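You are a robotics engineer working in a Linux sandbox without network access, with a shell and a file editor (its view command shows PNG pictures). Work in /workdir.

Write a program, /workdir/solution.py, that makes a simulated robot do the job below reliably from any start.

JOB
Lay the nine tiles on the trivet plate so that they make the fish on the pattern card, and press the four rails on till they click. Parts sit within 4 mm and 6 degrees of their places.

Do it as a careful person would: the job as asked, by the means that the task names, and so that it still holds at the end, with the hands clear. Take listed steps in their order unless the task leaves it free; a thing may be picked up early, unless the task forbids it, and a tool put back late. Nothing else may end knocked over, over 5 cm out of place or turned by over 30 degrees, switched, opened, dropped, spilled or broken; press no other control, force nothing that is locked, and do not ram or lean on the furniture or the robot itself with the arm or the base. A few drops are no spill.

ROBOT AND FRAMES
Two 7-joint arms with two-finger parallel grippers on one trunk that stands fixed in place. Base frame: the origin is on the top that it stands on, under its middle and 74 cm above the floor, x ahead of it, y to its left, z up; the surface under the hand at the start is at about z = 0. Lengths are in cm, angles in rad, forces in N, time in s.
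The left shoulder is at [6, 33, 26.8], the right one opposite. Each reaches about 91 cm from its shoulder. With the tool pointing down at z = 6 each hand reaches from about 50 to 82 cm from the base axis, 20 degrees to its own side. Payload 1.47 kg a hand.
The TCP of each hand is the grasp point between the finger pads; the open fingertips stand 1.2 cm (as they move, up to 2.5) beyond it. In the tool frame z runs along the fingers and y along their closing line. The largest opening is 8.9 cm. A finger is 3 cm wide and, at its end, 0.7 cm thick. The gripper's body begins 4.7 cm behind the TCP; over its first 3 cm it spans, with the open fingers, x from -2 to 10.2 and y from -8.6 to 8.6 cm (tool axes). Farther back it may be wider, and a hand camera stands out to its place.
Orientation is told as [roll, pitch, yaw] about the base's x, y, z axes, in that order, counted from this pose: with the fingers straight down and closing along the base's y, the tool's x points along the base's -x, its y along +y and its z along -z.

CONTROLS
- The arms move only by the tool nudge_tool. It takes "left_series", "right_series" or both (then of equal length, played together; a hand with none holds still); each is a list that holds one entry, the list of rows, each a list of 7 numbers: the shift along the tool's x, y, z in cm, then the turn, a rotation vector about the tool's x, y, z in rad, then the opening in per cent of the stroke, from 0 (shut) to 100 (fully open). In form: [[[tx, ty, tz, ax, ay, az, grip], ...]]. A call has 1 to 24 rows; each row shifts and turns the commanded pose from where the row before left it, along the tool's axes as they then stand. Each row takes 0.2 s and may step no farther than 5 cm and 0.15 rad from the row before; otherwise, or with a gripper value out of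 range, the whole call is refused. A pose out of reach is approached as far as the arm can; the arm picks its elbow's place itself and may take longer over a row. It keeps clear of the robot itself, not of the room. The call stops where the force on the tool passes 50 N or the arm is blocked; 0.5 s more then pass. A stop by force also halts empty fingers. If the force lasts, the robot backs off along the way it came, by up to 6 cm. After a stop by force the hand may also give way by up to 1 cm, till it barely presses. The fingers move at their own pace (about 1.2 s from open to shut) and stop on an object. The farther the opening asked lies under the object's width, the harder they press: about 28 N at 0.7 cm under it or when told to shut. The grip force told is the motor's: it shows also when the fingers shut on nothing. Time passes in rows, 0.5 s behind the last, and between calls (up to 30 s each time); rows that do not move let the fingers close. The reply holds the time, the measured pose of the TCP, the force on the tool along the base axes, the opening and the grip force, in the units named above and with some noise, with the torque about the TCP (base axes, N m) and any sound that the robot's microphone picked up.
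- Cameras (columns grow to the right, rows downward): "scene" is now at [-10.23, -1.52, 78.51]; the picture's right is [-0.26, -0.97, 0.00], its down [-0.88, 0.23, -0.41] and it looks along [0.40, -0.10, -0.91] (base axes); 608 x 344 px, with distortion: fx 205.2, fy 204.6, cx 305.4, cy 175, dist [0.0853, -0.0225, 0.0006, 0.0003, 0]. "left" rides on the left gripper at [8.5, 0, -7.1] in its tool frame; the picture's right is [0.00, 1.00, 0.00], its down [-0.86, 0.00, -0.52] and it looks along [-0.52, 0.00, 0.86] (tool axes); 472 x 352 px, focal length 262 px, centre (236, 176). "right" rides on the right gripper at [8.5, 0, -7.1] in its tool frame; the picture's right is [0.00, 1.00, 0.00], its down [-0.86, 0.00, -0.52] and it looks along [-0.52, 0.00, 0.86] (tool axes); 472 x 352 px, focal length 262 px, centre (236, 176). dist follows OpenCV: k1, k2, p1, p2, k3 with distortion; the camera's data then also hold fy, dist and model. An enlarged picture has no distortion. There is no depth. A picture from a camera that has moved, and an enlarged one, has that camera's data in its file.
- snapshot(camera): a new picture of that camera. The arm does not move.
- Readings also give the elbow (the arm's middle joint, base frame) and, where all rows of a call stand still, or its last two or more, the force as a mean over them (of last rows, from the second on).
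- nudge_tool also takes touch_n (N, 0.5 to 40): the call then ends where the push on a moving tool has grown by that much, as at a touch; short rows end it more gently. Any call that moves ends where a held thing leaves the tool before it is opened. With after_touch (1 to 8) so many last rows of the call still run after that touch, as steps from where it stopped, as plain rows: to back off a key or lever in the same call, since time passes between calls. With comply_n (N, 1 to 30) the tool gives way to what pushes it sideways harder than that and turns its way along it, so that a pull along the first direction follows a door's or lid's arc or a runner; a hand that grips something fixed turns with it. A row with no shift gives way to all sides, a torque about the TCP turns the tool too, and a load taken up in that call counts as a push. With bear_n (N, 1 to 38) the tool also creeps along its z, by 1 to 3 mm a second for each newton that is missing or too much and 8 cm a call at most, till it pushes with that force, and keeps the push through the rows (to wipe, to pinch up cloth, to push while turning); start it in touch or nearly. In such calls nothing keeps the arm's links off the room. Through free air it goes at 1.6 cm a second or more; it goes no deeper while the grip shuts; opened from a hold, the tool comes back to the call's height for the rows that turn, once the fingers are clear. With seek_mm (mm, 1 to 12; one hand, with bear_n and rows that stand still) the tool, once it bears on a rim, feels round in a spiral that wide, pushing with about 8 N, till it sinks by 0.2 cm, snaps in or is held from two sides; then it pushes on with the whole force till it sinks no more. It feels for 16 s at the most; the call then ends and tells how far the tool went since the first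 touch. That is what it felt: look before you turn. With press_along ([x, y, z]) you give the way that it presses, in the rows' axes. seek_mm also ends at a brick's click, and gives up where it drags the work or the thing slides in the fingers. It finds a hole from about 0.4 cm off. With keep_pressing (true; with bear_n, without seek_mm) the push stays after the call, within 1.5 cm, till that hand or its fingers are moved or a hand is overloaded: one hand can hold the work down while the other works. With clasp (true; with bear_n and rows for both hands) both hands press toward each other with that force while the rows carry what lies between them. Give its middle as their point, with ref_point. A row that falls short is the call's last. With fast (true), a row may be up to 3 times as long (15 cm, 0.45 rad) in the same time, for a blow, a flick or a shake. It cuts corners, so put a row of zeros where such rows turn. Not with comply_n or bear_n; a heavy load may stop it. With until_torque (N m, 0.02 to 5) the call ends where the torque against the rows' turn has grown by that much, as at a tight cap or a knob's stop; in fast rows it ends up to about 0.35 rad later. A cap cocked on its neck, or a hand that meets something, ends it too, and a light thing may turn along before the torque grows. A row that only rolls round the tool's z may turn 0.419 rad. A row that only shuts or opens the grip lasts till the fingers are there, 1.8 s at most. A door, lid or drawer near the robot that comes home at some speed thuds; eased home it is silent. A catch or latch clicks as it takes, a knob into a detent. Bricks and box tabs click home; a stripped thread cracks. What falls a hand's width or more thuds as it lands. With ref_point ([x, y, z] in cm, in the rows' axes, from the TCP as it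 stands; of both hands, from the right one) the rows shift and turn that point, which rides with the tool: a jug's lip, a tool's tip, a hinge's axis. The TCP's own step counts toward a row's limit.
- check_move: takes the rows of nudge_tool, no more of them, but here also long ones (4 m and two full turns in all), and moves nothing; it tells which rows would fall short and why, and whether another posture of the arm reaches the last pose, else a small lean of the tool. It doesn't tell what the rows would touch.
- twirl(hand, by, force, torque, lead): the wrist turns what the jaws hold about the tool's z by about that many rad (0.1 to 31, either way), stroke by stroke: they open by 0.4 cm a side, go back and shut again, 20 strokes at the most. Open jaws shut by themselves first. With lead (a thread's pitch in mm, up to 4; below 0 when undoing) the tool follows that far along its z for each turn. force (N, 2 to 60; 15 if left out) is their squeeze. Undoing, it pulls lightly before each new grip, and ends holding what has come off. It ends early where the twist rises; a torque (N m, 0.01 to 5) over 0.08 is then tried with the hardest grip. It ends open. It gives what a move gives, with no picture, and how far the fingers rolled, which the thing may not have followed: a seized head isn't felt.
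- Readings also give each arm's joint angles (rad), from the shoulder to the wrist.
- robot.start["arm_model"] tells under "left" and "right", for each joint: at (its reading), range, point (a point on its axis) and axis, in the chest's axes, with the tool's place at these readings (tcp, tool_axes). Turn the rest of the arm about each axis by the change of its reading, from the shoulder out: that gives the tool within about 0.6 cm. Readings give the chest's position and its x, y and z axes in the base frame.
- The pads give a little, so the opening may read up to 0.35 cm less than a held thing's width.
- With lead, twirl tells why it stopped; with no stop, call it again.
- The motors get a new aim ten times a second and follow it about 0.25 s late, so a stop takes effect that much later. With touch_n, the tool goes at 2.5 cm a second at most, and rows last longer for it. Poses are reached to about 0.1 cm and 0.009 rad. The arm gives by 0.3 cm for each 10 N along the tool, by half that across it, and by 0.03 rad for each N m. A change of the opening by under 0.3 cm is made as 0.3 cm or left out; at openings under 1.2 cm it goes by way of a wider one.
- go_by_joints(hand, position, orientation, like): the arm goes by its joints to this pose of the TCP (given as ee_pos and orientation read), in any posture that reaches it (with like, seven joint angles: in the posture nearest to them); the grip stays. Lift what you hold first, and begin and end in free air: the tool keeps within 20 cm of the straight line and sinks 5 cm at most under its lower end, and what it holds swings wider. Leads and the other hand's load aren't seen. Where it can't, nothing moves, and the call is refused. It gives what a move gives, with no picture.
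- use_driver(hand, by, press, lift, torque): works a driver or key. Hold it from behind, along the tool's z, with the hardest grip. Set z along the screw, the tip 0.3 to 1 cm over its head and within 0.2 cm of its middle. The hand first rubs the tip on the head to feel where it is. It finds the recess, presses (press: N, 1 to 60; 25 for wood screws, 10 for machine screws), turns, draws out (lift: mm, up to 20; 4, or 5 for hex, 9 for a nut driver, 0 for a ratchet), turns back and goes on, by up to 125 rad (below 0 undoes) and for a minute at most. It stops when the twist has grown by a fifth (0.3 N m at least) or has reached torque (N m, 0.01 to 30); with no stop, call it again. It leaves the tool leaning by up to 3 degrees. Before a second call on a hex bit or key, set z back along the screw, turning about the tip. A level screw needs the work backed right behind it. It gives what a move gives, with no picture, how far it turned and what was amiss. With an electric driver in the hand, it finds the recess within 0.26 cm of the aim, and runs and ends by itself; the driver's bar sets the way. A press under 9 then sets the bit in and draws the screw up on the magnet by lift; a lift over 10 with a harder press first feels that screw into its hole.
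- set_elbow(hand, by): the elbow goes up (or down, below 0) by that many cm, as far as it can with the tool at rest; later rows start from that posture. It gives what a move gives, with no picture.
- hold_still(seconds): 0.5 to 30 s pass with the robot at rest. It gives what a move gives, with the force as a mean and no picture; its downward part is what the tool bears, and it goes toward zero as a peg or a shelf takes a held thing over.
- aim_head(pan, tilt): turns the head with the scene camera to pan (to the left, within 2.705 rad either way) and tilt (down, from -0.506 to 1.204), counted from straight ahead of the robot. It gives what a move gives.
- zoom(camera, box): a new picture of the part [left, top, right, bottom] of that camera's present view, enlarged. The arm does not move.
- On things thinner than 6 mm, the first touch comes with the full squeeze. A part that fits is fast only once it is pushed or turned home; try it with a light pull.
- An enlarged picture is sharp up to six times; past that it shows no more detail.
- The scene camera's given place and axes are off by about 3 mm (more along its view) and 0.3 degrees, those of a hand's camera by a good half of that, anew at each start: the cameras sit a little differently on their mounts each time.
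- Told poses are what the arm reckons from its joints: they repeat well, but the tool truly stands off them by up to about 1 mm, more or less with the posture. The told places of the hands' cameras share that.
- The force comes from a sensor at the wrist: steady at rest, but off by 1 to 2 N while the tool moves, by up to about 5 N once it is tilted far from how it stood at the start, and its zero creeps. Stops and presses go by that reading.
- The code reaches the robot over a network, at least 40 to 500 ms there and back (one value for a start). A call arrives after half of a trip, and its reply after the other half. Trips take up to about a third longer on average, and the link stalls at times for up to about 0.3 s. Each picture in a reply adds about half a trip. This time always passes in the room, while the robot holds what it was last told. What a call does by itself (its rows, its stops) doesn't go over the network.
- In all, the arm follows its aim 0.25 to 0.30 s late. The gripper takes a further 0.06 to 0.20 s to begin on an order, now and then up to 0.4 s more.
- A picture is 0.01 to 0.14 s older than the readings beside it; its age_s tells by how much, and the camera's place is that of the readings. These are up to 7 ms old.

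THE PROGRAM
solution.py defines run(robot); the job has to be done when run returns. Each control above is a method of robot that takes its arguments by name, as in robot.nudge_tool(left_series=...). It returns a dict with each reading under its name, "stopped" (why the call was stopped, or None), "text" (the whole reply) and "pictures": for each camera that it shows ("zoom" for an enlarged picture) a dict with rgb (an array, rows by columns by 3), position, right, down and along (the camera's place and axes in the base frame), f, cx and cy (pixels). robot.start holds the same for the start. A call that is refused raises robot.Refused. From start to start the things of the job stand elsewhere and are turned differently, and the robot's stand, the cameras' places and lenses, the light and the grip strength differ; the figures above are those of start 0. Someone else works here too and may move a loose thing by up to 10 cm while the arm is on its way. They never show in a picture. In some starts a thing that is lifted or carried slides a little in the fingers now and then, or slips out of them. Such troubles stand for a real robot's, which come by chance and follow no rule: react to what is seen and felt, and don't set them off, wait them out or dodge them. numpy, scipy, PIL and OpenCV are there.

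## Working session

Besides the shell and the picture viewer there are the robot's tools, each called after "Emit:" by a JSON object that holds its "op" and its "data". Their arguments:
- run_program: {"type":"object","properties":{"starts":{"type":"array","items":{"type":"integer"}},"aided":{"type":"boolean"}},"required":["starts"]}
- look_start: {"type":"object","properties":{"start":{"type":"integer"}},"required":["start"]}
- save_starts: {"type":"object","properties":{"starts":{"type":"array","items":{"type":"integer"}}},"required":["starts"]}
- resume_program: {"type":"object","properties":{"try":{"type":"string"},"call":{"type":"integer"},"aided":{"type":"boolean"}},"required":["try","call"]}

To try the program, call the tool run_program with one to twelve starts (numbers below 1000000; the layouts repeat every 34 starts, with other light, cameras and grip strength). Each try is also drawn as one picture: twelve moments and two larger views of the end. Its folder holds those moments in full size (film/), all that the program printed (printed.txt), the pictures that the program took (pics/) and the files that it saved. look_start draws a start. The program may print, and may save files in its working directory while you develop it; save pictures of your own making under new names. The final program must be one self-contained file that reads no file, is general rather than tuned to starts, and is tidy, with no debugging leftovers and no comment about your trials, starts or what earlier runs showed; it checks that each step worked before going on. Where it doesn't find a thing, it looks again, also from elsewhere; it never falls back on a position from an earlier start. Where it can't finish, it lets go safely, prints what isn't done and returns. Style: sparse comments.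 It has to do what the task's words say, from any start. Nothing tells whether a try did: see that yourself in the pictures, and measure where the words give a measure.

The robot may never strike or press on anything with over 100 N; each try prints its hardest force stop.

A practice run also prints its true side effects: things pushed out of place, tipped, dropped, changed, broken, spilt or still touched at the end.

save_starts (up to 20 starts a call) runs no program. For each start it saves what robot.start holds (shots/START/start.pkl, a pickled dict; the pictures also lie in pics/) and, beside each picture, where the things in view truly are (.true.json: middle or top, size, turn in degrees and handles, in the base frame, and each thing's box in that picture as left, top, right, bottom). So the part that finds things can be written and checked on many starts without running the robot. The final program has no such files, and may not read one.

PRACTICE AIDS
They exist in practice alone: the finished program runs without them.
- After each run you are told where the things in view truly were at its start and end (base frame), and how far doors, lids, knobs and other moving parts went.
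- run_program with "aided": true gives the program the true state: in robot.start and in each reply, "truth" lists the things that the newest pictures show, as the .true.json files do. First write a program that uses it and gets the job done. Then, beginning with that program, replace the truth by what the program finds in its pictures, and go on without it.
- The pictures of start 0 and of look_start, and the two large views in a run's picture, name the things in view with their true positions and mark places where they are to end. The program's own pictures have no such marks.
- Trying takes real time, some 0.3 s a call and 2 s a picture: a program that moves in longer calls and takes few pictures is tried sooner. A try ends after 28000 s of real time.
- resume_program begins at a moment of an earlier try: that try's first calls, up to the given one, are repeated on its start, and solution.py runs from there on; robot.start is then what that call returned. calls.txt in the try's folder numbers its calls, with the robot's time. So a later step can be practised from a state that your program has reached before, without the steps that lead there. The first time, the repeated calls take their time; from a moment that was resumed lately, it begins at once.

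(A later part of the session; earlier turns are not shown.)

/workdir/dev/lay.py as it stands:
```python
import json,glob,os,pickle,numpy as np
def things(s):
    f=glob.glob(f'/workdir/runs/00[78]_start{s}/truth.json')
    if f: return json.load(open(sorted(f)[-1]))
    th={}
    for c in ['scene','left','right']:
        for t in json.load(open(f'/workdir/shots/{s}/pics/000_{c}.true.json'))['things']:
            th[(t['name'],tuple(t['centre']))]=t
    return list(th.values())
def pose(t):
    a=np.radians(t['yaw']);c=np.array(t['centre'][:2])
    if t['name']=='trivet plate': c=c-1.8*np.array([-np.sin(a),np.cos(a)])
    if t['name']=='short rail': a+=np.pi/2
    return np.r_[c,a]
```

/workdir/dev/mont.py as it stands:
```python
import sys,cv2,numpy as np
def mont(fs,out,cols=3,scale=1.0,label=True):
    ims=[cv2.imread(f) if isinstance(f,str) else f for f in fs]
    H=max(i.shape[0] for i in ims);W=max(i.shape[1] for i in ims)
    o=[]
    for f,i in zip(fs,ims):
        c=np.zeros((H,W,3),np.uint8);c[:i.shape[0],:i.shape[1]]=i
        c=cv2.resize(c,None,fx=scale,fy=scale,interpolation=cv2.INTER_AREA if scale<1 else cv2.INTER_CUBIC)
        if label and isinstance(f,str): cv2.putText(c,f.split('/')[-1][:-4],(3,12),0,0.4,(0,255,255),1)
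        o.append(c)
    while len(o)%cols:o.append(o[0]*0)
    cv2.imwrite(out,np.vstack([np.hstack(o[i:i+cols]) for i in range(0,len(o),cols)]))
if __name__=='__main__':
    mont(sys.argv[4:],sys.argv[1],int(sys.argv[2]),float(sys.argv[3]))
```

```bash
cd /workdir; cat src/30_rig.py src/40_plan.py
```

```text
class Setback(Exception):
    """A step did not work out; the caller may try it another way."""


class Rig:
    """The robot's controls, with poses as arrays and moves checked against the room."""

    def __init__(self, robot):
        self.robot = robot
        self.room = Room(robot.start)
        self.state = dict(robot.start)
        self.reply = robot.start
        self.grip = {h: 100.0 for h in HANDS}
        self.mount = {h: np.zeros(6) for h in HANDS}
        self.head = None

    def call(self, name, **arguments):
        try:
            self.reply = getattr(self.robot, name)(**arguments)
        except self.robot.Refused as refusal:
            raise Setback(f"{name} refused: {refusal}") from None
        self.state.update(self.reply)
        for h in HANDS:
            self.room.joints[h] = np.array(self.state[h + "_joint angles"])
        return self.reply

    def pose(self, hand):
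        R = Rotation.from_euler("xyz", self.state[hand + "_orientation"]).as_matrix() @ DOWN
        return np.array(self.state[hand + "_ee_pos"]), R

    def opening(self, hand):
        return self.state[hand + "_opening"]

    def rows(self, hand, poses, step, turn=0.14):
        p, R = self.pose(hand)
        rows = []
        for goal, axes in poses:
            twist = Rotation.from_matrix(R.T @ axes).as_rotvec()
            n = int(np.ceil(max(np.linalg.norm(goal - p) / step, np.linalg.norm(twist) / turn, 1e-6)))
            for _ in range(n):
                rows.append([*map(float, R.T @ (goal - p) / n), *map(float, twist / n), self.grip[hand]])
                R = R @ Rotation.from_rotvec(twist / n).as_matrix()
            p = goal
        return rows

    def nudge(self, hand, rows, **options):
        """Plays the rows; returns why they were stopped, if they were."""
        for i in range(0, len(rows), 24):
            if self.call("nudge_tool", **{hand + "_series": [rows[i:i + 24]]}, **options)["stopped"]:
                return self.reply["stopped"]
        return None

    def glide(self, hand, poses, step=4.0, **options):
        return self.nudge(hand, self.rows(hand, poses, step), **options)

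    def shift(self, hand, by, step=4.0, **options):
        p, R = self.pose(hand)
        return self.glide(hand, [(p + by, R)], step, **options)

    def set_opening(self, hand, opening):
        self.grip[hand] = float(np.clip(100 * opening / STROKE, 0, 100))
        self.nudge(hand, [[0, 0, 0, 0, 0, 0, self.grip[hand]]])

    def travel(self, hand, goal):
        """Goes by the joints to a posture, on a way that is clear."""
        arm = self.room.arms[hand]
        way = self.find_way(hand, self.room.joints[hand], goal)
        for a, b in zip(way, way[1:]):
            for q in self.split_leg(arm, a, b):
                p, R = (v[0] for v in arm.forward(q)[:2])
                angles = Rotation.from_matrix(R @ DOWN).as_euler("xyz")
                self.call("go_by_joints", hand=hand, position=p.tolist(), orientation=angles.tolist(), like=q.tolist())
                if self.reply["stopped"] or np.linalg.norm(self.pose(hand)[0] - p) > 1.5:
                    raise Setback(f"the {hand} arm was held up: {self.reply['stopped']}")

    def split_leg(self, arm, a, b):
        t = np.linspace(0, 1, 9)[:, None]
        p = arm.forward(a + t * (b - a))[0]
        if segment_distance(p, p[0], p[-1]).max() < 12 and p[:, 2].min() > min(p[0, 2], p[-1, 2]) - 3:
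            return [b]
        return self.split_leg(arm, a, (a + b) / 2) + self.split_leg(arm, (a + b) / 2, b)

    def find_way(self, hand, start, goal):
        arm, opening = self.room.arms[hand], self.opening(hand)
        ends = np.array([start, goal])
        p, R = arm.forward(ends)[:2]
        needs = [min(want, c.min() - 0.3) for want, c in zip((3.0, 2.0), self.room.clearance(hand, ends, opening))]
        floor = min(9.0, p[:, 2].min() - 0.7)

        def clear(a, b):
            q = np.linspace(a, b, 4 + int(np.abs(b - a).max() / 0.05))
            at, axes = arm.forward(q)[:2]
            room, body = self.room.clearance(hand, q, opening)
            return (room.min() > needs[0] and body.min() > needs[1] and at[:, 2].min() > floor
                    and axes[:, 2, 2].max() < -0.5)

        if clear(start, goal):
            return [start, goal]
        nodes = [start, goal]
        for rise in (10, 24):
            q, reached = arm.inverse(ends, p + rise * UP, R, 15)
            nodes += list(q[reached])
        random = np.random.default_rng(0)
        for attempt in range(4):
            for _ in range(8 * attempt):
                q = start + random.uniform(-0.1, 1.1, 7) * (goal - start) + random.normal(0, 0.2, 7)
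                q = np.clip(q - [0, random.uniform(0, 0.8), 0, 0, 0, 0, 0], arm.low + 0.1, arm.high - 0.1)
                at, axes = arm.forward(q)[:2]
                if at[0, 2] > 15 and axes[0, 2, 2] < -0.5:
                    nodes.append(q)
            ways, queue = {0: [start]}, [0]
            for i in queue:
                for j in range(1, len(nodes)):
                    if j not in ways and clear(nodes[i], nodes[j]):
                        ways[j] = ways[i] + [nodes[j]]
                        queue.append(j)
                        if j == 1:
                            return ways[1]
        raise Setback(f"no clear way for the {hand} arm")

    def best_posture(self, hand, poses, margin, others=None):
        """The easiest clear posture for any of the poses, or None."""
        arm = self.room.arms[hand]
        q = np.vstack([arm.postures(p, R) for p, R in poses])
        if not len(q):
            return None
        room, body = self.room.clearance(hand, q, self.opening(hand), others)
        cost = arm.strain(q) + 0.1 * np.abs(q - self.room.joints[hand]).sum(1)
        cost[(room < margin) | (body < margin)] = np.inf
        return q[cost.argmin()] if np.isfinite(cost.min()) else None

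    def settle(self, hand, p, R):
        """Goes to a pose as exactly as the joints allow."""
        for _ in range(4):
            at, axes = self.pose(hand)
            print("DEV     settle", (at - p).round(2), np.degrees(Rotation.from_matrix(axes @ R.T).as_rotvec()).round(2))  # DEV
            if np.linalg.norm((at - p)[:2]) < 0.04 and abs(Rotation.from_matrix(axes @ R.T).as_rotvec()[2]) < 0.003:
                break
            self.glide(hand, [(p, R)], 2.0)

    def feel(self, hand, by):
        """Moves slowly; tells whether it met something."""
        return self.shift(hand, by, 0.13, touch_n=4) is not None

    def look(self, hand):
        picture = self.call("snapshot", camera=hand)["pictures"][hand]
        return View(picture, self.pose(hand), self.opening(hand), self.mount[hand])

    def aim(self, pan, tilt):
        self.call("aim_head", pan=float(np.clip(pan, -2.7, 2.7)), tilt=float(np.clip(tilt, 0, 1.2)))
        self.head = self.call("snapshot", camera="scene")["pictures"]["scene"]

    def zoom(self, points):
        """An enlarged picture from the head that holds the points."""
        head = self.head
        local = (points - head["position"]) @ np.array([head["right"], head["down"], head["along"]]).T
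        lens = np.array([[head["f"], 0, head["cx"]], [0, head.get("fy", head["f"]), head["cy"]], [0, 0, 1]])
        rays = at_height(np.clip(local[:, :2] / np.maximum(local[:, 2:], 1), -1.6, 1.6), 1)
        pixels = cv2.projectPoints(rays, np.zeros(3), np.zeros(3), lens, np.array(head.get("dist", [0] * 5), float))[0][:, 0]
        size = np.array(np.shape(head["rgb"])[1::-1])
        low = np.clip(pixels.min(0), 0, size - 30)
        box = np.r_[low, np.clip(pixels.max(0), low + 30, size)]
        return View(self.call("zoom", camera="scene", box=box.astype(int).tolist())["pictures"]["zoom"])


CARRY_TOP, HOVER = 4.3, 6.0
SHALLOW, DEEP = 0.5, 0.9

Grip = namedtuple("Grip", "offset axes")
Plan = namedtuple("Plan", "cost margin hand grip hover goal spin bend")


class Part:
    """A tile (told by its cell) or a rail (0 short, 1 long), with the middle and the axes of its top face."""

    def __init__(self, centre, axes, tile=None, rail=None):
        self.centre, self.axes, self.tile, self.rail = centre, axes, tile, rail
        self.half = np.array([TILE_SIDE / 2] * 2 if rail is None else [RAIL_HALF[rail], RAIL_WIDTH / 2])
        self.width = 2 * self.half[1]
        self.seat = None

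    @property
    def pose(self):
        return flat_pose(self.centre, self.axes)

    def lay(self, pose, top):
        self.centre, self.axes = np.r_[pose[:2], top], turn3(pose[2])

    def lies_at(self, top):
        return abs(self.centre[2] - top) < 0.3 and self.axes[2, 2] > np.cos(0.07)

    def distance(self, points):
        """Distance to the part and to all that is under it."""
        local = (points - self.centre) @ self.axes
        return box_distance(np.concatenate([np.abs(local[..., :2]) - self.half, local[..., 2:]], -1))

    def tool(self, grip):
        return self.centre + self.axes @ grip.offset, self.axes @ grip.axes

    def rim(self):
        """Points round the part, in its own frame."""
        t = np.linspace(0, 1, 6, endpoint=False)[:, None, None]
        return at_height(((SQUARE + t * (np.roll(SQUARE, 1, 0) - SQUARE)) * self.half).reshape(-1, 2), 0)

    def grips(self, depth, awkward):
        """Tool poses in the part's frame: upright in its middle, or also leaning and off the middle."""
        turns = np.arange(4) * np.pi / 2 if self.rail is None else (0, np.pi)
        pitches = (0, -0.25, 0.25, -0.5, 0.5) if awkward else (0,)
        shifts = (0, -3.5, 3.5) if awkward and self.rail is not None else (0,)
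        for turn, pitch, shift in itertools.product(turns, pitches, shifts):
            R = tool_axes(turn, pitch)
            yield Grip([shift, 0, 1.5 * abs(np.sin(pitch)) - depth] - tip_length(self.width) * R[:, 2], R)


def tool_for(grip, pose, top):
    """The tool's pose that holds a part level at a planar pose; takes one pose or many."""
    turn = Rotation.from_rotvec(pose[..., 2:] * UP).as_matrix()
    return at_height(pose[..., :2], top) + turn @ grip.offset, turn @ grip.axes


def fingertips(p, R, opening, tip):
    """Points on the ends of the two fingers."""
    return p + [(x, s * (opening / 2 + y), tip) for x in np.linspace(-1.5, 1.5, 7) for s in (-1, 1) for y in (0, 0.6)] @ R.T


def carry_way(start, goal, spin, bend):
    t = np.linspace(0, 1, 20)[:, None]
    line = goal[:2] - start[:2]
    across = turn2(np.pi / 2) @ line / (np.linalg.norm(line) + 1e-6)
    turn = spin + wrap(goal[2] - start[2] - spin)
    return np.c_[start[:2] + t * line + bend * np.sin(np.pi * t) * across, start[2] + turn * np.clip(1.5 * t - 0.3, 0, 1)]


class Planner:
    """Chooses hand, grip and way for carrying a part low over the table, by playing the arm's motion through."""

    def __init__(self, room):
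        self.room = room
        self.rest = {h: room.resting_posture(h) for h in HANDS}

    def margins(self, hand, q, opening):
        room, body = self.room.clearance(hand, q, opening, self.rest)
        return np.minimum(room, body - 0.5)

    def takes(self, part, distance, depth, awkward):
        """Ways to take the part where it lies, as (hand, grip, posture, margin, cost); `distance` tells what is near."""
        found = []
        for hand, grip in itertools.product(HANDS, part.grips(depth, awkward)):
            tips = fingertips(*part.tool(grip), part.width + 1.1, tip_length(part.width))
            free = distance(tips).min()
            arm = self.room.arms[hand]
            q = arm.postures(*part.tool(grip))
            if not len(q) or tips[:, 2].min() < 0.1:
                continue
            margin = self.margins(hand, q, part.width + 1.1)
            extra = 12 * max(0.5 - free, 0) + 3 * np.arccos(-grip.axes[2, 2]) + 0.3 * np.abs(grip.offset[0])
            cost = arm.strain(q) + 2 * np.maximum(3 - margin, 0)
            found += [(hand, grip, q[i], margin[i], extra) for i in np.argsort(cost)[:4] if margin[i] > -0.3]
        return found

    def plans(self, part, takes, goals, top, bends=(0,)):
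        """Plans for bringing the part to any of the goals, best first."""
        found = []
        for hand, arm in self.room.arms.items():
            options = [(take, goal, spin, bend) for take in takes if take[0] == hand for goal in goals for bend in bends
                       for spin in wrap(goal[2] - part.pose[2]) + np.array([0, -2, 2]) * np.pi if abs(spin) < 4.8]
            if not options:
                continue
            ways = np.array([carry_way(part.pose, *option[1:]) for option in options])
            ways = np.concatenate([ways, ways[:, -1:]], 1)
            tops = np.r_[np.full(ways.shape[1] - 1, CARRY_TOP), top]
            p, R = map(np.array, zip(*(tool_for(option[0][1], way, tops) for option, way in zip(options, ways))))
            q = np.array([option[0][2] for option in options])
            at, axes = arm.forward(q)[:2]
            hover, good = arm.inverse(q, at + HOVER * UP, axes, 8)
            track = [hover]
            for k in range(ways.shape[1]):
                q, reached = arm.inverse(q, p[:, k], R[:, k], 4)
                good &= reached & (np.minimum(q - arm.low, arm.high - q).min(1) > 0.1)
                track.append(q)
            track = np.stack(track, 1)
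            for i in np.flatnonzero(good):
                (_, grip, _, margin, extra), goal, spin, bend = options[i]
                load = np.array([placed(pose, part.rim()) for pose in ways[i, 1:]]) + (CARRY_TOP - 0.6) * UP
                margin = min(margin, self.margins(hand, track[i], part.width + 1.1).min(),
                             self.room.fixed_distance(load).min() + 1.0)
                cost = (extra + arm.strain(track[i]).max() + 2 * max(3.5 - margin, 0)
                        + 0.1 * np.abs(np.diff(track[i], axis=0)).sum() + 0.03 * abs(bend))
                found.append(Plan(cost, margin, hand, grip, hover[i], goal, spin, bend))
        return sorted(found, key=lambda plan: plan.cost)

    def routes(self, part, takes, goals, top):
        """As plans, on curved ways too where the straight ones are tight."""
        found = self.plans(part, takes, goals, top)
        if not found or found[0].margin < min(2.5, max(take[3] for take in takes) - 0.3):
            found += self.plans(part, takes, goals, top, (-16, -8, 8, 16))
        return sorted((plan for plan in found if plan.margin > -0.3), key=lambda plan: plan.cost)
```

```bash
cd /workdir; cat src/50_bench.py src/60_job.py; cat dev/build.sh; cat dev/e6.py; cat dev/tv.py
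```

```text
LAY_PITCH = 5.04
LAID_TOP = PLATE_TOP + THICKNESS
TILE_ORDER = (4, 1, 3, 5, 7, 0, 2, 6, 8)
SEATS = [(0, np.array([-PIN_LINE, 0, np.pi / 2])), (0, np.array([PIN_LINE, 0, np.pi / 2])),
         (1, np.array([0, -PIN_LINE, 0])), (1, np.array([0, PIN_LINE, 0]))]
PINS = np.array([compose(seat, (s * RAIL_HOLES[kind], 0, 0))[:2] for kind, seat in SEATS for s in (-1, 1)])


def box_corners(centre, axes, low, high):
    return centre + np.array(list(itertools.product(*zip(low, high)))) @ axes.T


class Bench:
    """Knows where the things lie, and looks for them."""

    def __init__(self, rig):
        self.rig, self.room = rig, rig.room
        self.parts, self.plate, self.plate_known = [], None, False
        self.finder = self.planner = None
        self.working = set(HANDS)
        self.calibrated = set()
        self.table = [np.zeros(2)]
        self.leads = []

    def lift_hands(self):
        rows = {}
        for hand in HANDS:
            p, R = self.rig.pose(hand)
            rows[hand + "_series"] = [[[*map(float, R.T @ UP * max(46 - p[2], 0) / 10), 0, 0, 0, 100]] * 10]
        self.rig.call("nudge_tool", **rows)

    def read_card(self):
        rig = self.rig
        for pan in (0, 0.5, -0.5):
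            rig.aim(pan, 0.85)
            sighting = find_card(rig.zoom(box_corners(np.zeros(3), turn3(pan), (40, -40, 0), (80, 40, 25))))
            if sighting is None:
                continue
            if self.planner is None:
                self.room.card = sighting[0]
                self.planner = Planner(self.room)
                self.use(None)
            middle = card_point(sighting[0], 0, 0) - rig.head["position"]
            rig.aim(np.arctan2(middle[1], middle[0]), np.arctan2(-middle[2], np.linalg.norm(middle[:2])))
            view = rig.zoom(card_point(sighting[0], *(12 * SQUARE).T))
            sighting = find_card(view)
            pattern = sighting and read_pattern(view, sighting[1])
            if pattern is not None:
                self.room.card, self.finder = sighting[0], TileFinder(pattern)
                self.table += list(placed(sighting[0], np.array([(s * CARD_HALF, CARD_FOOT, 0) for s in (-1, 1)]))[:, :2])
                return
        raise Setback("the pattern card was not made out")

    def rise(self, hand):
        p, R = self.rig.pose(hand)
        if p[2] < 8:
            self.rig.glide(hand, [(np.r_[p[:2], 9], R)])

    def use(self, hand):
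        """Sends every arm but this one to rest."""
        for other in sorted(self.working - {hand}, key=lambda h: -self.rig.pose(h)[0][2]):
            self.rise(other)
            self.rig.travel(other, self.planner.rest[other])
            self.working.discard(other)
        if hand:
            self.working.add(hand)
            self.rise(hand)

    def tile(self, index):
        return next((part for part in self.parts if part.tile == index), None)

    def missing(self):
        return len(self.parts) < 13 or not self.plate_known

    def forget(self, part, lead):
        self.parts.remove(part)
        self.leads.append(np.array(lead[:2]))

    def distance(self, points, but=None):
        """Distance to the plate, its pins and the parts."""
        local = (points - at_height(self.plate[:2], 0)) @ turn3(self.plate[2])
        plate = box_distance(np.abs(local) - [PLATE_HALF, PLATE_HALF, PLATE_TOP])
        tab = box_distance(np.abs(local - [0, PLATE_HALF, 0]) - [2.1, 3.6, PLATE_TOP])
        pins = box_distance(np.abs(local[:, None] - at_height(PINS, 0)) - [0.3, 0.3, LAID_TOP]).min(1)
        return np.minimum.reduce([plate, tab, pins] + [part.distance(points) for part in self.parts if part is not but])

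    def move_plate(self, pose):
        for part in self.parts:
            if part.seat is not None:
                part.lay(compose(pose, relative(self.plate, part.pose)), part.centre[2])
        self.plate = pose

    def enter(self, part):
        if self.room.card_distance(part.centre) > 0:
            self.parts.append(part)
            self.table.append(part.centre[:2])

    def strange_rails(self, view, kind, tops, but=None):
        """Rails of a kind in a view that are not among the known ones, as (centre, axes)."""
        known = [part for part in self.parts if part.rail is not None and part is not but]
        found = []
        for top in tops:
            for seen, centre, axes in find_rails(view, top):
                pixel = view.project(centre)
                if seen == kind and not any(
                        abs(axes[:, 0] @ part.axes[:, 0]) > 0.98
                        and (np.abs((view.on_level(pixel, part.centre[2]) - part.centre) @ part.axes[:, :2]) < (2.5, 1.3)).all()
                        for part in known):
                    found.append((centre, axes))
            if found:
                break
        return found

    def note(self, view):
        """Enters the missing things that a view shows."""
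        if not self.plate_known:
            sighting = find_plate(view)
            if sighting and self.room.card_distance(np.r_[sighting[0][:2], 0]) > 0:
                self.move_plate(sighting[0])
                self.plate_known = sighting[1]
        if any(self.tile(index) is None for index in range(9)):
            for index, centre, axes, _ in self.finder.all(view):
                if self.tile(index) is None:
                    self.enter(Part(centre, axes, tile=index))
        for kind in (0, 1):
            wanted = 2 - sum(part.rail == kind for part in self.parts)
            tops = (THICKNESS, 2.2, 3.2) if view.tool else (THICKNESS,)
            for centre, axes in self.strange_rails(view, kind, tops)[:wanted] if wanted else []:
                self.enter(Part(centre, axes, rail=kind))

    def peer(self, place, height):
        """A hand camera's view down on a place, or None."""
        options = []
        for hand, lean in itertools.product(HANDS, (0, 10)):
            base = self.room.arms[hand].base
            azimuth = np.arctan2(*(place - base)[::-1])
            eye = base + unit(azimuth) * np.clip(np.linalg.norm(place - base) + lean, 26, 66)
            turned = tool_axes(azimuth + np.arange(4) * np.pi / 2, CAMERA_TILT)
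            cost = np.linalg.norm(eye - place) + 0.05 * np.linalg.norm(place - base) - 4 * (hand in self.working)
            options.append((cost, hand, [(np.r_[eye, height] - R @ CAMERA_AT, R) for R in turned]))
        for _, hand, poses in sorted(options, key=lambda option: option[0]):
            q = self.rig.best_posture(hand, poses, 3.0, self.planner.rest)
            if q is not None:
                self.use(hand)
                self.rig.travel(hand, q)
                return self.rig.look(hand)

    def peer_round(self, places, height):
        for place in places:
            view = self.missing() and self.peer(np.array(place[:2], float), height)
            if view:
                self.note(view)

    def survey(self):
        """Looks where things went missing, then from the head, then all round, till everything is known."""
        leads, self.leads = self.leads, []
        self.peer_round(leads, 30)
        if self.missing():
            self.use(None)
            self.rig.aim(0, 1.15)
        for x, y in itertools.product((47, 8), (0, -38, 38)):
            if self.missing():
                self.note(self.rig.zoom(box_corners(np.array([x, y, 0]), np.eye(3), (-27, -27, 0), (27, 27, 0))))
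        print("DEV head survey", len(self.parts), self.plate_known)  # DEV
        if self.plate is not None and not self.plate_known:
            self.peer_round([self.plate], 36)
        self.peer_round([(8, 12), (8, -12), (20, -52), (0, -60), (45, -30), (35, 0), (45, 30), (20, 52), (0, 60)], 42)

    def calibrate(self, hand):
        """Finds how the hand's camera sits, from views of the plate with the hand turned all ways."""
        rig, views, poses = self.rig, [], []
        self.use(hand)
        for yaw in self.plate[2] + np.arange(4) * np.pi / 2:
            for height in (17, 23):
                q = rig.best_posture(hand, [(np.r_[self.plate[:2] - 3 * unit(yaw), height], tool_axes(yaw))], 2.5)
                if q is not None:
                    rig.travel(hand, q)
                    view = rig.look(hand)
                    pose, support = fit_plate(view, self.plate, 1.3)
                    if support.min() > 25:
                        views.append(view)
                        poses.append(pose)
                        self.move_plate(pose)
                    break
        if not views:
            self.lose_plate()
        rig.mount[hand], pose = fit_mount(views, poses)
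        self.move_plate(pose)
        self.calibrated.add(hand)
        print("DEV mount", hand, len(views), rig.mount[hand].round(4), self.plate.round(3))  # DEV

    def lose_plate(self):
        self.plate_known = False
        self.leads.append(self.plate[:2])
        raise Setback("the plate is not where it was seen")

    def fit(self, view, part, centre, axes, free):
        """Fits a part; gives its centre and axes, or None."""
        if part.rail is None:
            centre, axes, match = self.finder.fit(view, part.tile, centre, axes, free)
        else:
            centre, axes, match = fit_rail(view, part.rail, centre, axes, [k for k in free if k != 3])
        self.match = round(match, 2)  # DEV
        return (centre, axes) if match > (0.82 if part.rail is None else 0.45) else None

    def refind(self, view, part):
        """Measures a loose part anew; forgets it if it isn't there."""
        if part.rail is None:
            fit = self.fit(view, part, part.centre, part.axes, ANYHOW)
            guesses = [fit] if fit else [found[1:3] for found in self.finder.all(view) if found[0] == part.tile]
        else:
            guesses = [(centre, axes @ turn3(np.pi * (axes[:, 0] @ part.axes[:, 0] < 0)))
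                       for centre, axes in self.strange_rails(view, part.rail, (THICKNESS, 2.0, 2.8, 3.6), part)]
        for guess in sorted(guesses, key=lambda g: np.linalg.norm(g[0] - part.centre)):
            fit = self.fit(view, part, *guess, ANYHOW)
            if fit:
                part.centre, part.axes = fit
                print("DEV refind", self.match, part.centre.round(2), np.degrees(part.axes[2, :2]).round(1))  # DEV
                if part.lies_at(THICKNESS):
                    part.lay(flat_pose(view.on_level(view.project(part.centre), THICKNESS), part.axes), THICKNESS)
                return
        self.forget(part, part.centre)
        raise Setback("a part is not where it was seen")

    def sight_plate(self, view):
        pose, support = fit_plate(view, self.plate)
        print("DEV plate", relative(self.plate, pose).round(3), support)  # DEV
        if support.min() < 10:
            self.lose_plate()
        self.move_plate(pose)


class Job:
    def __init__(self, robot):
        self.rig = Rig(robot)
        self.bench = Bench(self.rig)
        self.held = None

    def takes(self, part, depth, awkward, stand_in=None):
        return self.bench.planner.takes(stand_in or part, lambda points: self.bench.distance(points, part), depth, awkward)

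    def resting_places(self, part):
        """Free poses on the open table, the likeliest first."""
        bench = self.bench
        hull = ConvexHull(np.vstack([bench.table, placed(bench.plate, at_height(PLATE_HALF * SQUARE, 0))[:, :2]])).equations
        yaws = part.pose[2] + np.arange(1 if part.rail is None else 4) * np.pi / 4
        poses = np.array(list(itertools.product(range(18, 62, 3), range(-48, 49, 3), yaws)))
        poses = poses[(poses[:, :2] @ hull[:, :2].T + hull[:, 2]).max(1) < 0]
        rims = np.array([placed(pose, part.rim()) for pose in poses])
        free = bench.distance(rims.reshape(-1, 3) + 0.5 * UP, part).reshape(len(poses), -1).min(1)
        room = np.minimum(bench.room.fixed_distance(rims).min(1), 18)
        cost = 0.05 * np.linalg.norm(poses[:, :2] - part.centre[:2], axis=1) - room - np.minimum(free, 4)
        chosen = []
        for i in np.argsort(cost):
            if free[i] > 2.0 and all(np.linalg.norm(poses[i, :2] - c[:2]) > 8 for c in chosen):
                chosen.append(poses[i])
        return chosen[:12]

    def staging_plan(self, part, goals, least):
        """A plan that brings the part to a place from where it is easier to lay, or None."""
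        planner = self.bench.planner
        takes = self.takes(part, DEEP, True)
        best = None
        for pose in self.resting_places(part) if takes else []:
            stand_in = Part(np.r_[pose[:2], THICKNESS], turn3(pose[2]), part.tile, part.rail)
            onward = planner.plans(stand_in, self.takes(part, SHALLOW, False, stand_in), goals, LAID_TOP)
            if not onward or onward[0].margin < least:
                continue
            turns = np.arange(4) * np.pi / 2 if part.rail is None else (0, np.pi)
            there = planner.routes(part, takes, [pose + [0, 0, turn] for turn in turns], THICKNESS)
            if there and there[0].margin > least:
                best, least = there[0], min(there[0].margin, onward[0].margin) + 0.3
                if least > min(2.0, max(take[3] for take in takes)):
                    break
        return best

    def fetch(self, part, goals):
        """Brings a part over one of the goals, by way of a better place if need be. Gives the plan."""
        for _ in range(5):
            takes = self.takes(part, SHALLOW, False) if part.lies_at(THICKNESS) else []
            plan = next(iter(self.bench.planner.routes(part, takes, goals, LAID_TOP) if takes else []), None)
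            if plan is None or plan.margin < 1.5:
                staging = self.staging_plan(part, goals, -0.3 if plan is None else plan.margin + 0.4)
                if staging is not None:
                    print("DEV staging", part.centre.round(1), staging.goal.round(1), staging.hand, round(staging.margin, 1), np.arccos(-staging.grip.axes[2, 2]).round(2))  # DEV
                    if self.take(part, staging):
                        self.carry(part, staging)
                        self.put_down(staging.goal)
                    continue
                if plan is None:
                    break
            print("DEV plan", part.tile, part.rail, plan.hand, round(plan.cost, 1), round(plan.margin, 1), plan.bend, "t", self.rig.state["t"])  # DEV
            if plan.hand not in self.bench.calibrated:
                self.bench.calibrate(plan.hand)
            if self.take(part, plan):
                self.carry(part, plan)
                return plan
        raise Setback("no way was found to bring a part to its place")

    def check_hold(self):
        part, hand, _ = self.held
        if abs(self.rig.opening(hand) - part.width + 0.1) > 0.45:
            raise Setback("a part is not in the fingers")

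    def take(self, part, plan):
        """Grips a part; False if it lies too far from where the plan has it."""
        rig, hand = self.rig, plan.hand
        self.bench.use(hand)
        rig.set_opening(hand, part.width + 1.1)
        rig.travel(hand, plan.hover)
        centre, axes = part.centre, part.axes
        self.bench.refind(rig.look(hand), part)
        shift, turn = part.centre - centre, Rotation.from_matrix(part.axes @ axes.T).magnitude()
        if np.linalg.norm(shift) > 1.8 or abs(shift[2]) > 0.3 or turn > 0.1:
            return False
        p, R = part.tool(plan.grip)
        rig.glide(hand, [(p + 3 * UP, R), (p + 1.4 * UP, R)])
        if rig.feel(hand, p - rig.pose(hand)[0]) and rig.pose(hand)[0][2] > p[2] + 0.2:
            raise Setback("the fingers came down on something")
        self.held = part, hand, plan.grip
        rig.set_opening(hand, part.width - 0.8)
        print("DEV gripped", rig.opening(hand), rig.state[hand + "_gripper_force"], (rig.pose(hand)[0] - p).round(2))  # DEV
        self.check_hold()
        return True

    def carry(self, part, plan):
        p, R = self.rig.pose(plan.hand)
        way = carry_way(part.pose, plan.goal, plan.spin, plan.bend)
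        tops = np.maximum(CARRY_TOP, part.centre[2] + 2.2 - 0.3 * np.arange(len(way)))
        poses = [(p + 1.5 * UP, R), *zip(*tool_for(plan.grip, way, tops))]
        stopped = self.rig.glide(plan.hand, poses)
        self.check_hold()
        if stopped or np.linalg.norm(self.rig.pose(plan.hand)[0] - poses[-1][0]) > 1.0:
            raise Setback(f"a part could not be carried: {stopped}")

    def let_go(self):
        part, hand, _ = self.held
        self.rig.set_opening(hand, part.width + 0.6)
        self.held = None
        self.bench.rise(hand)

    def put_down(self, pose):
        part, hand, grip = self.held
        self.rig.glide(hand, [tool_for(grip, pose, THICKNESS + 1.5)])
        self.rig.feel(hand, -1.9 * UP)
        self.let_go()
        part.lay(pose, THICKNESS)

    def recover(self):
        """Empties the hand after a setback."""
        if self.held is None:
            return
        part, hand, grip = self.held
        p, R = self.rig.pose(hand)
        axes = R @ grip.axes.T
        centre = p - axes @ grip.offset
        if abs(self.rig.opening(hand) - part.width + 0.1) < 0.45:
            self.rig.feel(hand, (THICKNESS - 0.3 - centre[2]) * UP)
        else:
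            self.rig.shift(hand, 1.5 * UP)
        self.let_go()
        self.bench.forget(part, centre)

    def sight_held(self):
        """Measures the part in the fingers and the plate in one picture. Gives the grip as it truly is."""
        part, hand, grip = self.held
        view = self.rig.look(hand)
        p, R = view.tool
        axes = R @ grip.axes.T
        fit = self.bench.fit(view, part, p - axes @ grip.offset, axes, ANYHOW)
        if fit is None:
            raise Setback("a part was not made out in the fingers")
        centre, axes = fit
        seen = Grip(axes.T @ (p - centre), axes.T @ R)
        print("DEV held", self.bench.match, (seen.offset - grip.offset).round(2), np.degrees(Rotation.from_matrix(seen.axes @ grip.axes.T).as_rotvec()).round(2))  # DEV
        view.hide(box_corners(centre, axes, np.r_[-part.half - 0.15, -THICKNESS], np.r_[part.half + 0.15, 0.1]))
        self.held = part, hand, seen
        self.bench.sight_plate(view)
        return seen

    def lay_tile(self, index):
        rig, bench = self.rig, self.bench
        part, cell = bench.tile(index), np.r_[LAY_PITCH * CELLS[index], 0]
        hand = self.fetch(part, [compose(bench.plate, cell)]).hand
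        grip = self.sight_held()
        outside = compose(bench.plate, cell + np.r_[0.25 * CELLS[index], 0])
        rig.glide(hand, [tool_for(grip, outside, CARRY_TOP - 0.3), tool_for(grip, outside, LAID_TOP + THICKNESS + 0.3)])
        touched = rig.feel(hand, -(THICKNESS + 0.6) * UP)
        self.check_hold()
        top = rig.pose(hand)[0][2] - grip.offset[2]
        print("DEV touch", touched, round(top - LAID_TOP, 2), round(rig.pose(hand)[0][2] - tip_length(5) - LAID_TOP, 2), rig.state[hand + "_contact_force"])  # DEV
        p, R = tool_for(grip, compose(bench.plate, cell), top + 0.15)
        rig.glide(hand, [tool_for(grip, outside, top + 0.15), (p, R)], 0.13)
        rig.settle(hand, p, R)
        self.let_go()
        part.lay(compose(bench.plate, cell), LAID_TOP)
        part.seat = cell
        self.inspect(rig.look(hand))

    def inspect(self, view):
        bench = self.bench
        bench.sight_plate(view)
        for part in bench.parts:
            if part.seat is not None and part.rail is None:
                fit = bench.fit(view, part, part.centre, part.axes, LEVEL)
                if fit:
                    part.centre, part.axes = fit
                    print("DEV   tile", part.tile, bench.match, ((relative(bench.plate, part.pose) - part.seat) * [10, 10, 57.3]).round(1))  # DEV

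    def fit_rail_on(self, kind, seat):
        rig, bench = self.rig, self.bench
        part = next(part for part in bench.parts if part.rail == kind and part.seat is None)
        plan = self.fetch(part, [compose(bench.plate, seat + [0, 0, turn]) for turn in (0, np.pi)])
        hand = plan.hand
        seat = seat + [0, 0, np.pi * round(wrap(relative(bench.plate, plan.goal)[2] - seat[2]) / np.pi)]
        grip = self.sight_held()
        goal = compose(bench.plate, seat)
        rig.glide(hand, [tool_for(grip, goal, LAID_TOP + THICKNESS + 0.3)])
        rig.settle(hand, *tool_for(grip, goal, LAID_TOP + THICKNESS + 0.3))
        rig.look(hand)
        touched = rig.feel(hand, -(THICKNESS + 0.4) * UP)
        top = rig.pose(hand)[0][2] - grip.offset[2]
        print("DEV touch", touched, round(top - LAID_TOP, 2), (rig.pose(hand)[0] - tool_for(grip, goal, top)[0]).round(2), rig.state[hand + "_contact_force"], rig.reply["text"][-200:])  # DEV
        self.let_go()
        part.lay(goal, LAID_TOP)
        part.seat = seat
        rig.look(hand)

    def attempt(self, step, *arguments):
        for _ in range(5):
            try:
                if self.bench.missing():
                    self.bench.survey()
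                return step(*arguments)
            except Setback as setback:
                print("DEV setback", setback, self.rig.state["t"])  # DEV
                self.recover()

    def run(self):
        bench = self.bench
        bench.lift_hands()
        bench.read_card()
        for index in TILE_ORDER:
            self.attempt(self.lay_tile, index)
        for kind, seat in SEATS:
            self.attempt(self.fit_rail_on, kind, seat)
        bench.use(None)


def run(robot):
    Job(robot).run()
#!/bin/bash
cd /workdir
if [ "$1" = final ]; then cat src/*.py | grep -v '# DEV$' > solution.py; else cat src/*.py "$@" > solution.py; fi
python -m pyflakes solution.py 2>/dev/null; python -c "import ast;ast.parse(open('/workdir/solution.py').read())"; wc -l solution.py


def run(robot):
    job=Job(robot);b=job.bench;rig=job.rig
    b.lift_hands();b.read_card();b.survey();b.calibrate("left")
    spots=[np.array([24,2,0.]),np.array([36,32,0.])]
    for i in range(12):
        try:
            if b.missing(): b.survey()
            part=b.tile(1)
            goal=max(spots,key=lambda s:np.linalg.norm(s[:2]-part.centre[:2])).copy();goal[2]=part.pose[2]
            if goal[0]<30: goal[:2]=[26,0]
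            takes=[t for t in job.takes(part,1.0,False) if t[0]=="left"]
            plan=b.planner.routes(part,takes,[goal],1.2)[0]
            if not job.take(part,plan): continue
            job.carry(part,plan)
            _,hand,grip=job.held
            view=rig.look(hand);p,R=view.tool;axes=R@grip.axes.T
            c,a,m=b.finder.fit(view,1,p-axes@grip.offset,axes,ANYHOW,(0.3,0.15,0))
            seen=Grip(a.T@(p-c),a.T@R)
            print("held",round(m,2),(seen.offset-grip.offset).round(2),np.degrees(Rotation.from_matrix(seen.axes@grip.axes.T).as_rotvec()).round(1))
            job.put_down(goal)
        except Setback as e:
            print("SETBACK",e,rig.reply["stopped"],rig.pose("left")[0]);job.recover()
import sys,glob,time,json
sys.path.insert(0,'dev');import geo,mont,lay
exec(''.join(open(f).read() for f in sorted(glob.glob('src/*.py'))))
np.set_printoptions(precision=2,suppress=True,linewidth=150)
M=np.array([[0,1,0],[-.856,0,-.517],[-.517,0,.856]])
def view(f,opening=8.89,mount=np.zeros(6)):
    c=geo.load(f[:-4])
    if c['position'][2]>70: return View(c)
    R=Rotation.from_matrix(np.array([c['right'],c['down'],c['along']]).T@M).as_matrix()
    return View(c,(c['position']-R@CAMERA_AT,R),opening,np.array(mount,float))
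def finder_of(d):
    for f in sorted(glob.glob(d+'/pics/*zoom.png'))[1:]:
        v=view(f);r=find_card(v);pat=r and read_pattern(v,r[1])
        if pat is not None: return TileFinder(pat),pat
```

View /workdir/start0/pics/000_scene.png

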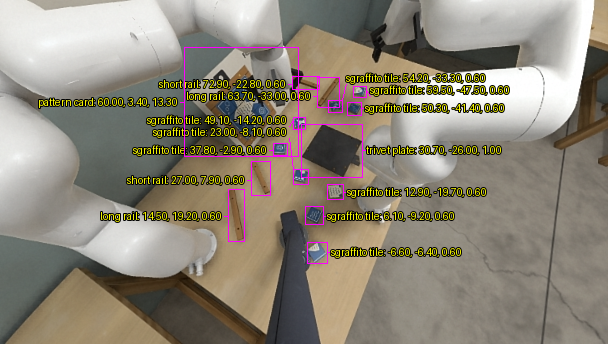

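```bash
cd /workdir; ls runs; ls runs/012_start13 runs/012_start13/pics | head -150 | tr '\n' ' '; sed -n 260,330p runs/012_start13/calls.txt | cut -c1-200; grep -n "t 4[0-9][0-9]" runs/012_start13/printed.txt | head; cat tmp/t10.py
```

```text
002_start1
004_start4
005_start4
006_start4
007_start0
007_start1
007_start3
008_start0
008_start12
008_start15
008_start19
008_start21
008_start25
008_start26
008_start27
008_start28
008_start5
008_start7
008_start9
009_start13
010_start13
011_start13
012_start13
013_start13
runs/012_start13: calls.txt film film.png pics printed.txt solution.py  runs/012_start13/pics: 000_left.json 000_left.png 000_right.json 000_right.png 000_scene.json 000_scene.png 003_scene.json 003_scene.png 004_zoom.json 004_zoom.png 010_scene.json 010_scene.png 011_zoom.json 011_zoom.png 013_scene.json 013_scene.png 014_zoom.json 014_zoom.png 015_zoom.json 015_zoom.png 016_zoom.json 016_zoom.png 017_zoom.json 017_zoom.png 021_left.json 021_left.png 024_left.json 024_left.png 026_left.json 026_left.png 029_left.json 029_left.png 032_left.json 032_left.png 039_left.json 039_left.png 050_left.json 050_left.png 055_left.json 055_left.png 063_left.json 063_left.png 075_left.json 075_left.png 081_right.json 081_right.png 084_right.json 084_right.png 087_right.json 087_right.png 089_right.json 089_right.png 093_right.json 093_right.png 1003_right.json 1003_right.png 1017_left.json 1017_left.png 1023_right.json 1023_right.png 1037_left.json 1037_left.png 1044_right.json 1044_right.png 104_right.json 104_right.png 1058_left.json 1058_left.png 1064_right.json 1064_right.png 1078_left.json 1078_left.png 107_right.json 107_right.png 1085_right.json 1085_right.png 1099_left.json 1099_left.png 1105_right.json 1105_right.png 1119_left.json 1119_left.png 1126_right.json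 1126_right.png 1137_right.json 1137_right.png 1140_right.json 1140_right.png 1151_right.json 1151_right.png 1154_right.json 1154_right.png 115_right.json 115_right.png 1165_right.json 1165_right.png 1168_right.json 1168_right.png 1180_right.json 1180_right.png 1183_right.json 1183_right.png 1194_right.json 1194_right.png 1197_right.json 1197_right.png 1208_right.json 1208_right.png 1211_right.json 1211_right.png 1222_right.json 1222_right.png 1225_right.json 1225_right.png 1236_right.json 1236_right.png 1240_right.json 1240_right.png 1251_right.json 1251_right.png 1254_right.json 1254_right.png 1265_right.json 1265_right.png 1268_right.json 1268_right.png 126_right.json 126_right.png 1279_right.json 1279_right.png 1282_right.json 1282_right.png 133_left.json 133_left.png 146_left.json 146_left.png 150_left.json 150_left.png 156_left.json 156_left.png 168_left.json 260 407.0 s nudge_tool
261 409.7 s nudge_tool
262 411.3 s nudge_tool
263 412.0 s nudge_tool
264 412.9 s nudge_tool
265 413.7 s nudge_tool
266 414.5 s nudge_tool
267 415.4 s nudge_tool
268 416.4 s nudge_tool
269 416.5 s snapshot
270 417.9 s nudge_tool
271 419.9 s go_by_joints
272 419.9 s snapshot
273 422.2 s nudge_tool
274 426.3 s go_by_joints
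275 426.3 s snapshot
276 427.3 s nudge_tool
277 431.4 s go_by_joints
278 431.5 s snapshot
279 433.6 s nudge_tool
280 437.8 s go_by_joints
281 437.8 s snapshot
282 438.8 s nudge_tool
283 442.9 s go_by_joints
284 442.9 s snapshot
285 445.5 s go_by_joints
286 445.6 s snapshot
287 447.9 s go_by_joints
288 450.0 s go_by_joints
289 451.4 s nudge_tool
290 453.9 s go_by_joints
291 456.5 s go_by_joints
292 456.6 s snapshot
293 457.6 s nudge_tool
294 460.4 s nudge_tool
295 462.3 s nudge_tool
296 463.9 s nudge_tool
297 464.6 s nudge_tool
298 466.0 s nudge_tool
299 466.8 s nudge_tool
300 468.2 s go_by_joints
301 468.2 s snapshot
302 473.2 s go_by_joints
303 474.2 s aim_head
304 474.3 s snapshot
305 474.3 s zoom
306 474.5 s zoom
307 474.6 s zoom
308 474.8 s zoom
309 474.9 s zoom
310 475.0 s zoom
311 477.1 s go_by_joints
312 478.9 s go_by_joints
313 478.9 s snapshot
314 480.9 s go_by_joints
315 480.9 s snapshot
316 483.2 s go_by_joints
317 485.2 s go_by_joints
318 485.3 s snapshot
319 486.7 s go_by_joints
320 488.4 s go_by_joints
321 490.1 s go_by_joints
322 490.2 s snapshot
323 491.4 s go_by_joints
324 493.2 s go_by_joints
325 495.0 s go_by_joints
326 495.0 s snapshot
327 496.8 s go_by_joints
328 496.8 s snapshot
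329 499.4 s go_by_joints
330 501.6 s go_by_joints
153:DEV plan None 0 left 0.4 8.0 0 t 416.4
157:DEV plan None 0 left 0.4 8.0 0 t 426.3
161:DEV plan None 0 left 0.4 8.0 0 t 437.8
164:DEV plan None 0 right 0.4 4.3 0 t 445.5
exec(open('dev/tv.py').read())
MO={'left':[-0.2266,0.1419,0.3582,-0.0023,-0.0048,-0.0007],'right':[0.0081,-0.0431,-0.1019,-0.0022,-0.0022,0.0002]}
d='runs/012_start13/pics/'
for f in ['311_left','315_left','333_right','384_left','1165_right','1168_right','327_left','368_right']:
    v=view(d+f+'.png',3.2,MO[f.split('_')[1]])
    for kind,c,a in find_rails(v):
        rims,rn=hole_rims(kind);out,on=box_outline(v,flat_pose(c,a),(RAIL_HALF[kind],1.05),(-1.2,0),0.3)
        H=find_edges(v,v.red,c+rims@a.T,rn@a.T,.2,4);S=find_edges(v,v.cool,c+out@a.T,on@a.T,.3,2.5)
        o=''
        for k in(0,1):
            sl=slice(16*k,16*k+16);g=H[2][sl];P=(v.on_level(H[0][sl][g],1.2)-c)@a
            r=least_squares(lambda x:np.linalg.norm(P[:,:2]-x[:2],axis=1)-x[2],[P[:,0].mean(),0,.35],loss='cauchy',f_scale=.03).x;o+=f' hole{r.round(3)}'
        for n in([1,0,0],[-1,0,0],[0,1,0],[0,-1,0]):
            g=S[2]&(on@n>.5)
            if g.sum(): P=(v.on_level(S[0][g],1.2+out[g,2])-c)@a;o+=f" {np.median(P@n):.2f}{'b' if out[g,2][0]<0 else 't'}"
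            else: o+=' -'
        c2,a2,m=fit_rail(v,kind,c,a,[0,1,2,4,5])
        print(f,kind,'eye',((v.position-c)@a).round(0),o,'| z %.2f pitch %.1f m %.2f'%(c2[2],np.degrees(a2[2,0]),m))
```

```bash
cd /workdir; python tmp/t10.py; python dev/mont.py tmp/m.png 3 1.3 runs/012_start13/pics/{311_left,315_left,333_right,384_left,389_left,342_right}.png; tail -30 runs/012_start13/printed.txt; ls runs/013_start13; python dev/lay.py 2>/dev/null | head
```

```text
311_left 0 eye [-8.  0. 15.]  hole[-5.04 -0.01  0.34] hole[ 5.03 -0.02  0.32] 7.62t 7.70b 1.13t 1.06t | z 1.33 pitch -1.1 m 1.00
315_left 0 eye [ 9. -0. 14.]  hole[-5.04 -0.02  0.33] hole[ 5.04 -0.01  0.36] 7.69b 7.64t 1.11t 1.06t | z 1.35 pitch 1.1 m 1.00
333_right 0 eye [ 8. -0. 15.]  hole[-5.03  0.02  0.33] hole[5.04 0.01 0.36] 7.70b 7.65t 1.05t 1.11t | z 1.36 pitch 1.3 m 1.00
384_left 0 eye [-8.  0. 15.]  hole[-5.04 -0.01  0.34] hole[ 5.   -0.02  0.32] 7.60t 7.69b 1.12t 1.05t | z 1.29 pitch -1.1 m 1.00
1165_right 1 eye [ 9.  0. 15.]  hole[-6.03  0.01  0.32] hole[6.05 0.01 0.36] - 9.81t 1.06t 1.12t | z 1.54 pitch 2.3 m 1.00
1168_right 1 eye [ 8. -0. 16.]  hole[-6.04  0.02  0.33] hole[6.05 0.01 0.36] - 9.83t 1.06t 1.12t | z 1.49 pitch 2.0 m 1.00
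327_left 0 eye [ 0. -0. 28.]  hole[-5.02 -0.04  0.29] hole[ 5.04 -0.04  0.3 ] 7.68t 7.68t 1.13t 1.08t | z 1.23 pitch 0.9 m 0.69
368_right 1 eye [-10.   3.  41.]  hole[-6.   -0.    0.28] hole[ 6.03 -0.04  0.29] 9.81t 9.84t 1.09b 1.06t | z 1.10 pitch 0.2 m 1.00
DEV refind 0.72 [33.15  9.01  1.61] [-2.4 -0. ]
DEV gripped 2.11 27.1 [ 0.03 -0.01 -0.05]
DEV plan None 1 right 0.3 6.1 0 t 1768.7
DEV refind 0.69 [33.09  9.04  1.58] [-2.3 -0. ]
DEV staging [33.1  9.   1.6] [33.   9.  -1.6] right 7.6 0.0
DEV refind 0.81 [33.05  9.03  1.57] [-2.3 -0. ]
DEV gripped 2.09 28.0 [ 0.03 -0.03  0.04]
DEV setback no way was found to bring a part to its place 1789.9
DEV plan None 1 right 0.3 6.1 0 t 1789.9
DEV refind 0.81 [33.07  8.96  1.6 ] [-2.2 -0. ]
DEV staging [33.1  9.   1.6] [33.   9.  -1.6] right 7.6 0.0
DEV refind 0.75 [33.1   8.93  1.61] [-2.5 -0. ]
DEV gripped 2.09 26.9 [0.06 0.04 0.06]
DEV plan None 1 right 0.3 6.1 0 t 1811.4
DEV refind 0.75 [33.01  8.96  1.59] [-2.2 -0. ]
DEV staging [33.   9.   1.6] [33.   9.  -1.6] right 7.6 0.0
DEV refind 0.69 [33.04  8.97  1.59] [-2.2 -0. ]
DEV gripped 2.09 27.0 [ 0.02 -0.    0.01]
DEV plan None 1 right 0.3 6.1 0 t 1833.5
DEV refind 0.78 [33.11  9.04  1.59] [-2.3 -0. ]
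DEV setback no way was found to bring a part to its place 1835.4
DEV staging [33.1  9.   1.6] [33.   9.  -1.6] right 7.6 0.0
DEV refind 0.81 [33.09  9.01  1.52] [-2.3 -0. ]
DEV gripped 2.11 27.0 [-0.01  0.05 -0.04]
DEV plan None 1 right 0.3 6.1 0 t 1854.8
DEV refind 0.81 [33.05  9.01  1.57] [-2.1 -0. ]
DEV staging [33.1  9.   1.6] [33.   9.  -1.6] right 7.6 0.0
DEV refind 0.78 [33.05  8.98  1.58] [-2.2 -0. ]
DEV gripped 2.11 27.5 [-0.05 -0.12 -0.04]
DEV setback a part is not in the fingers 1867.3
calls.txt
film
film.png
pics
printed.txt
solution.py
```

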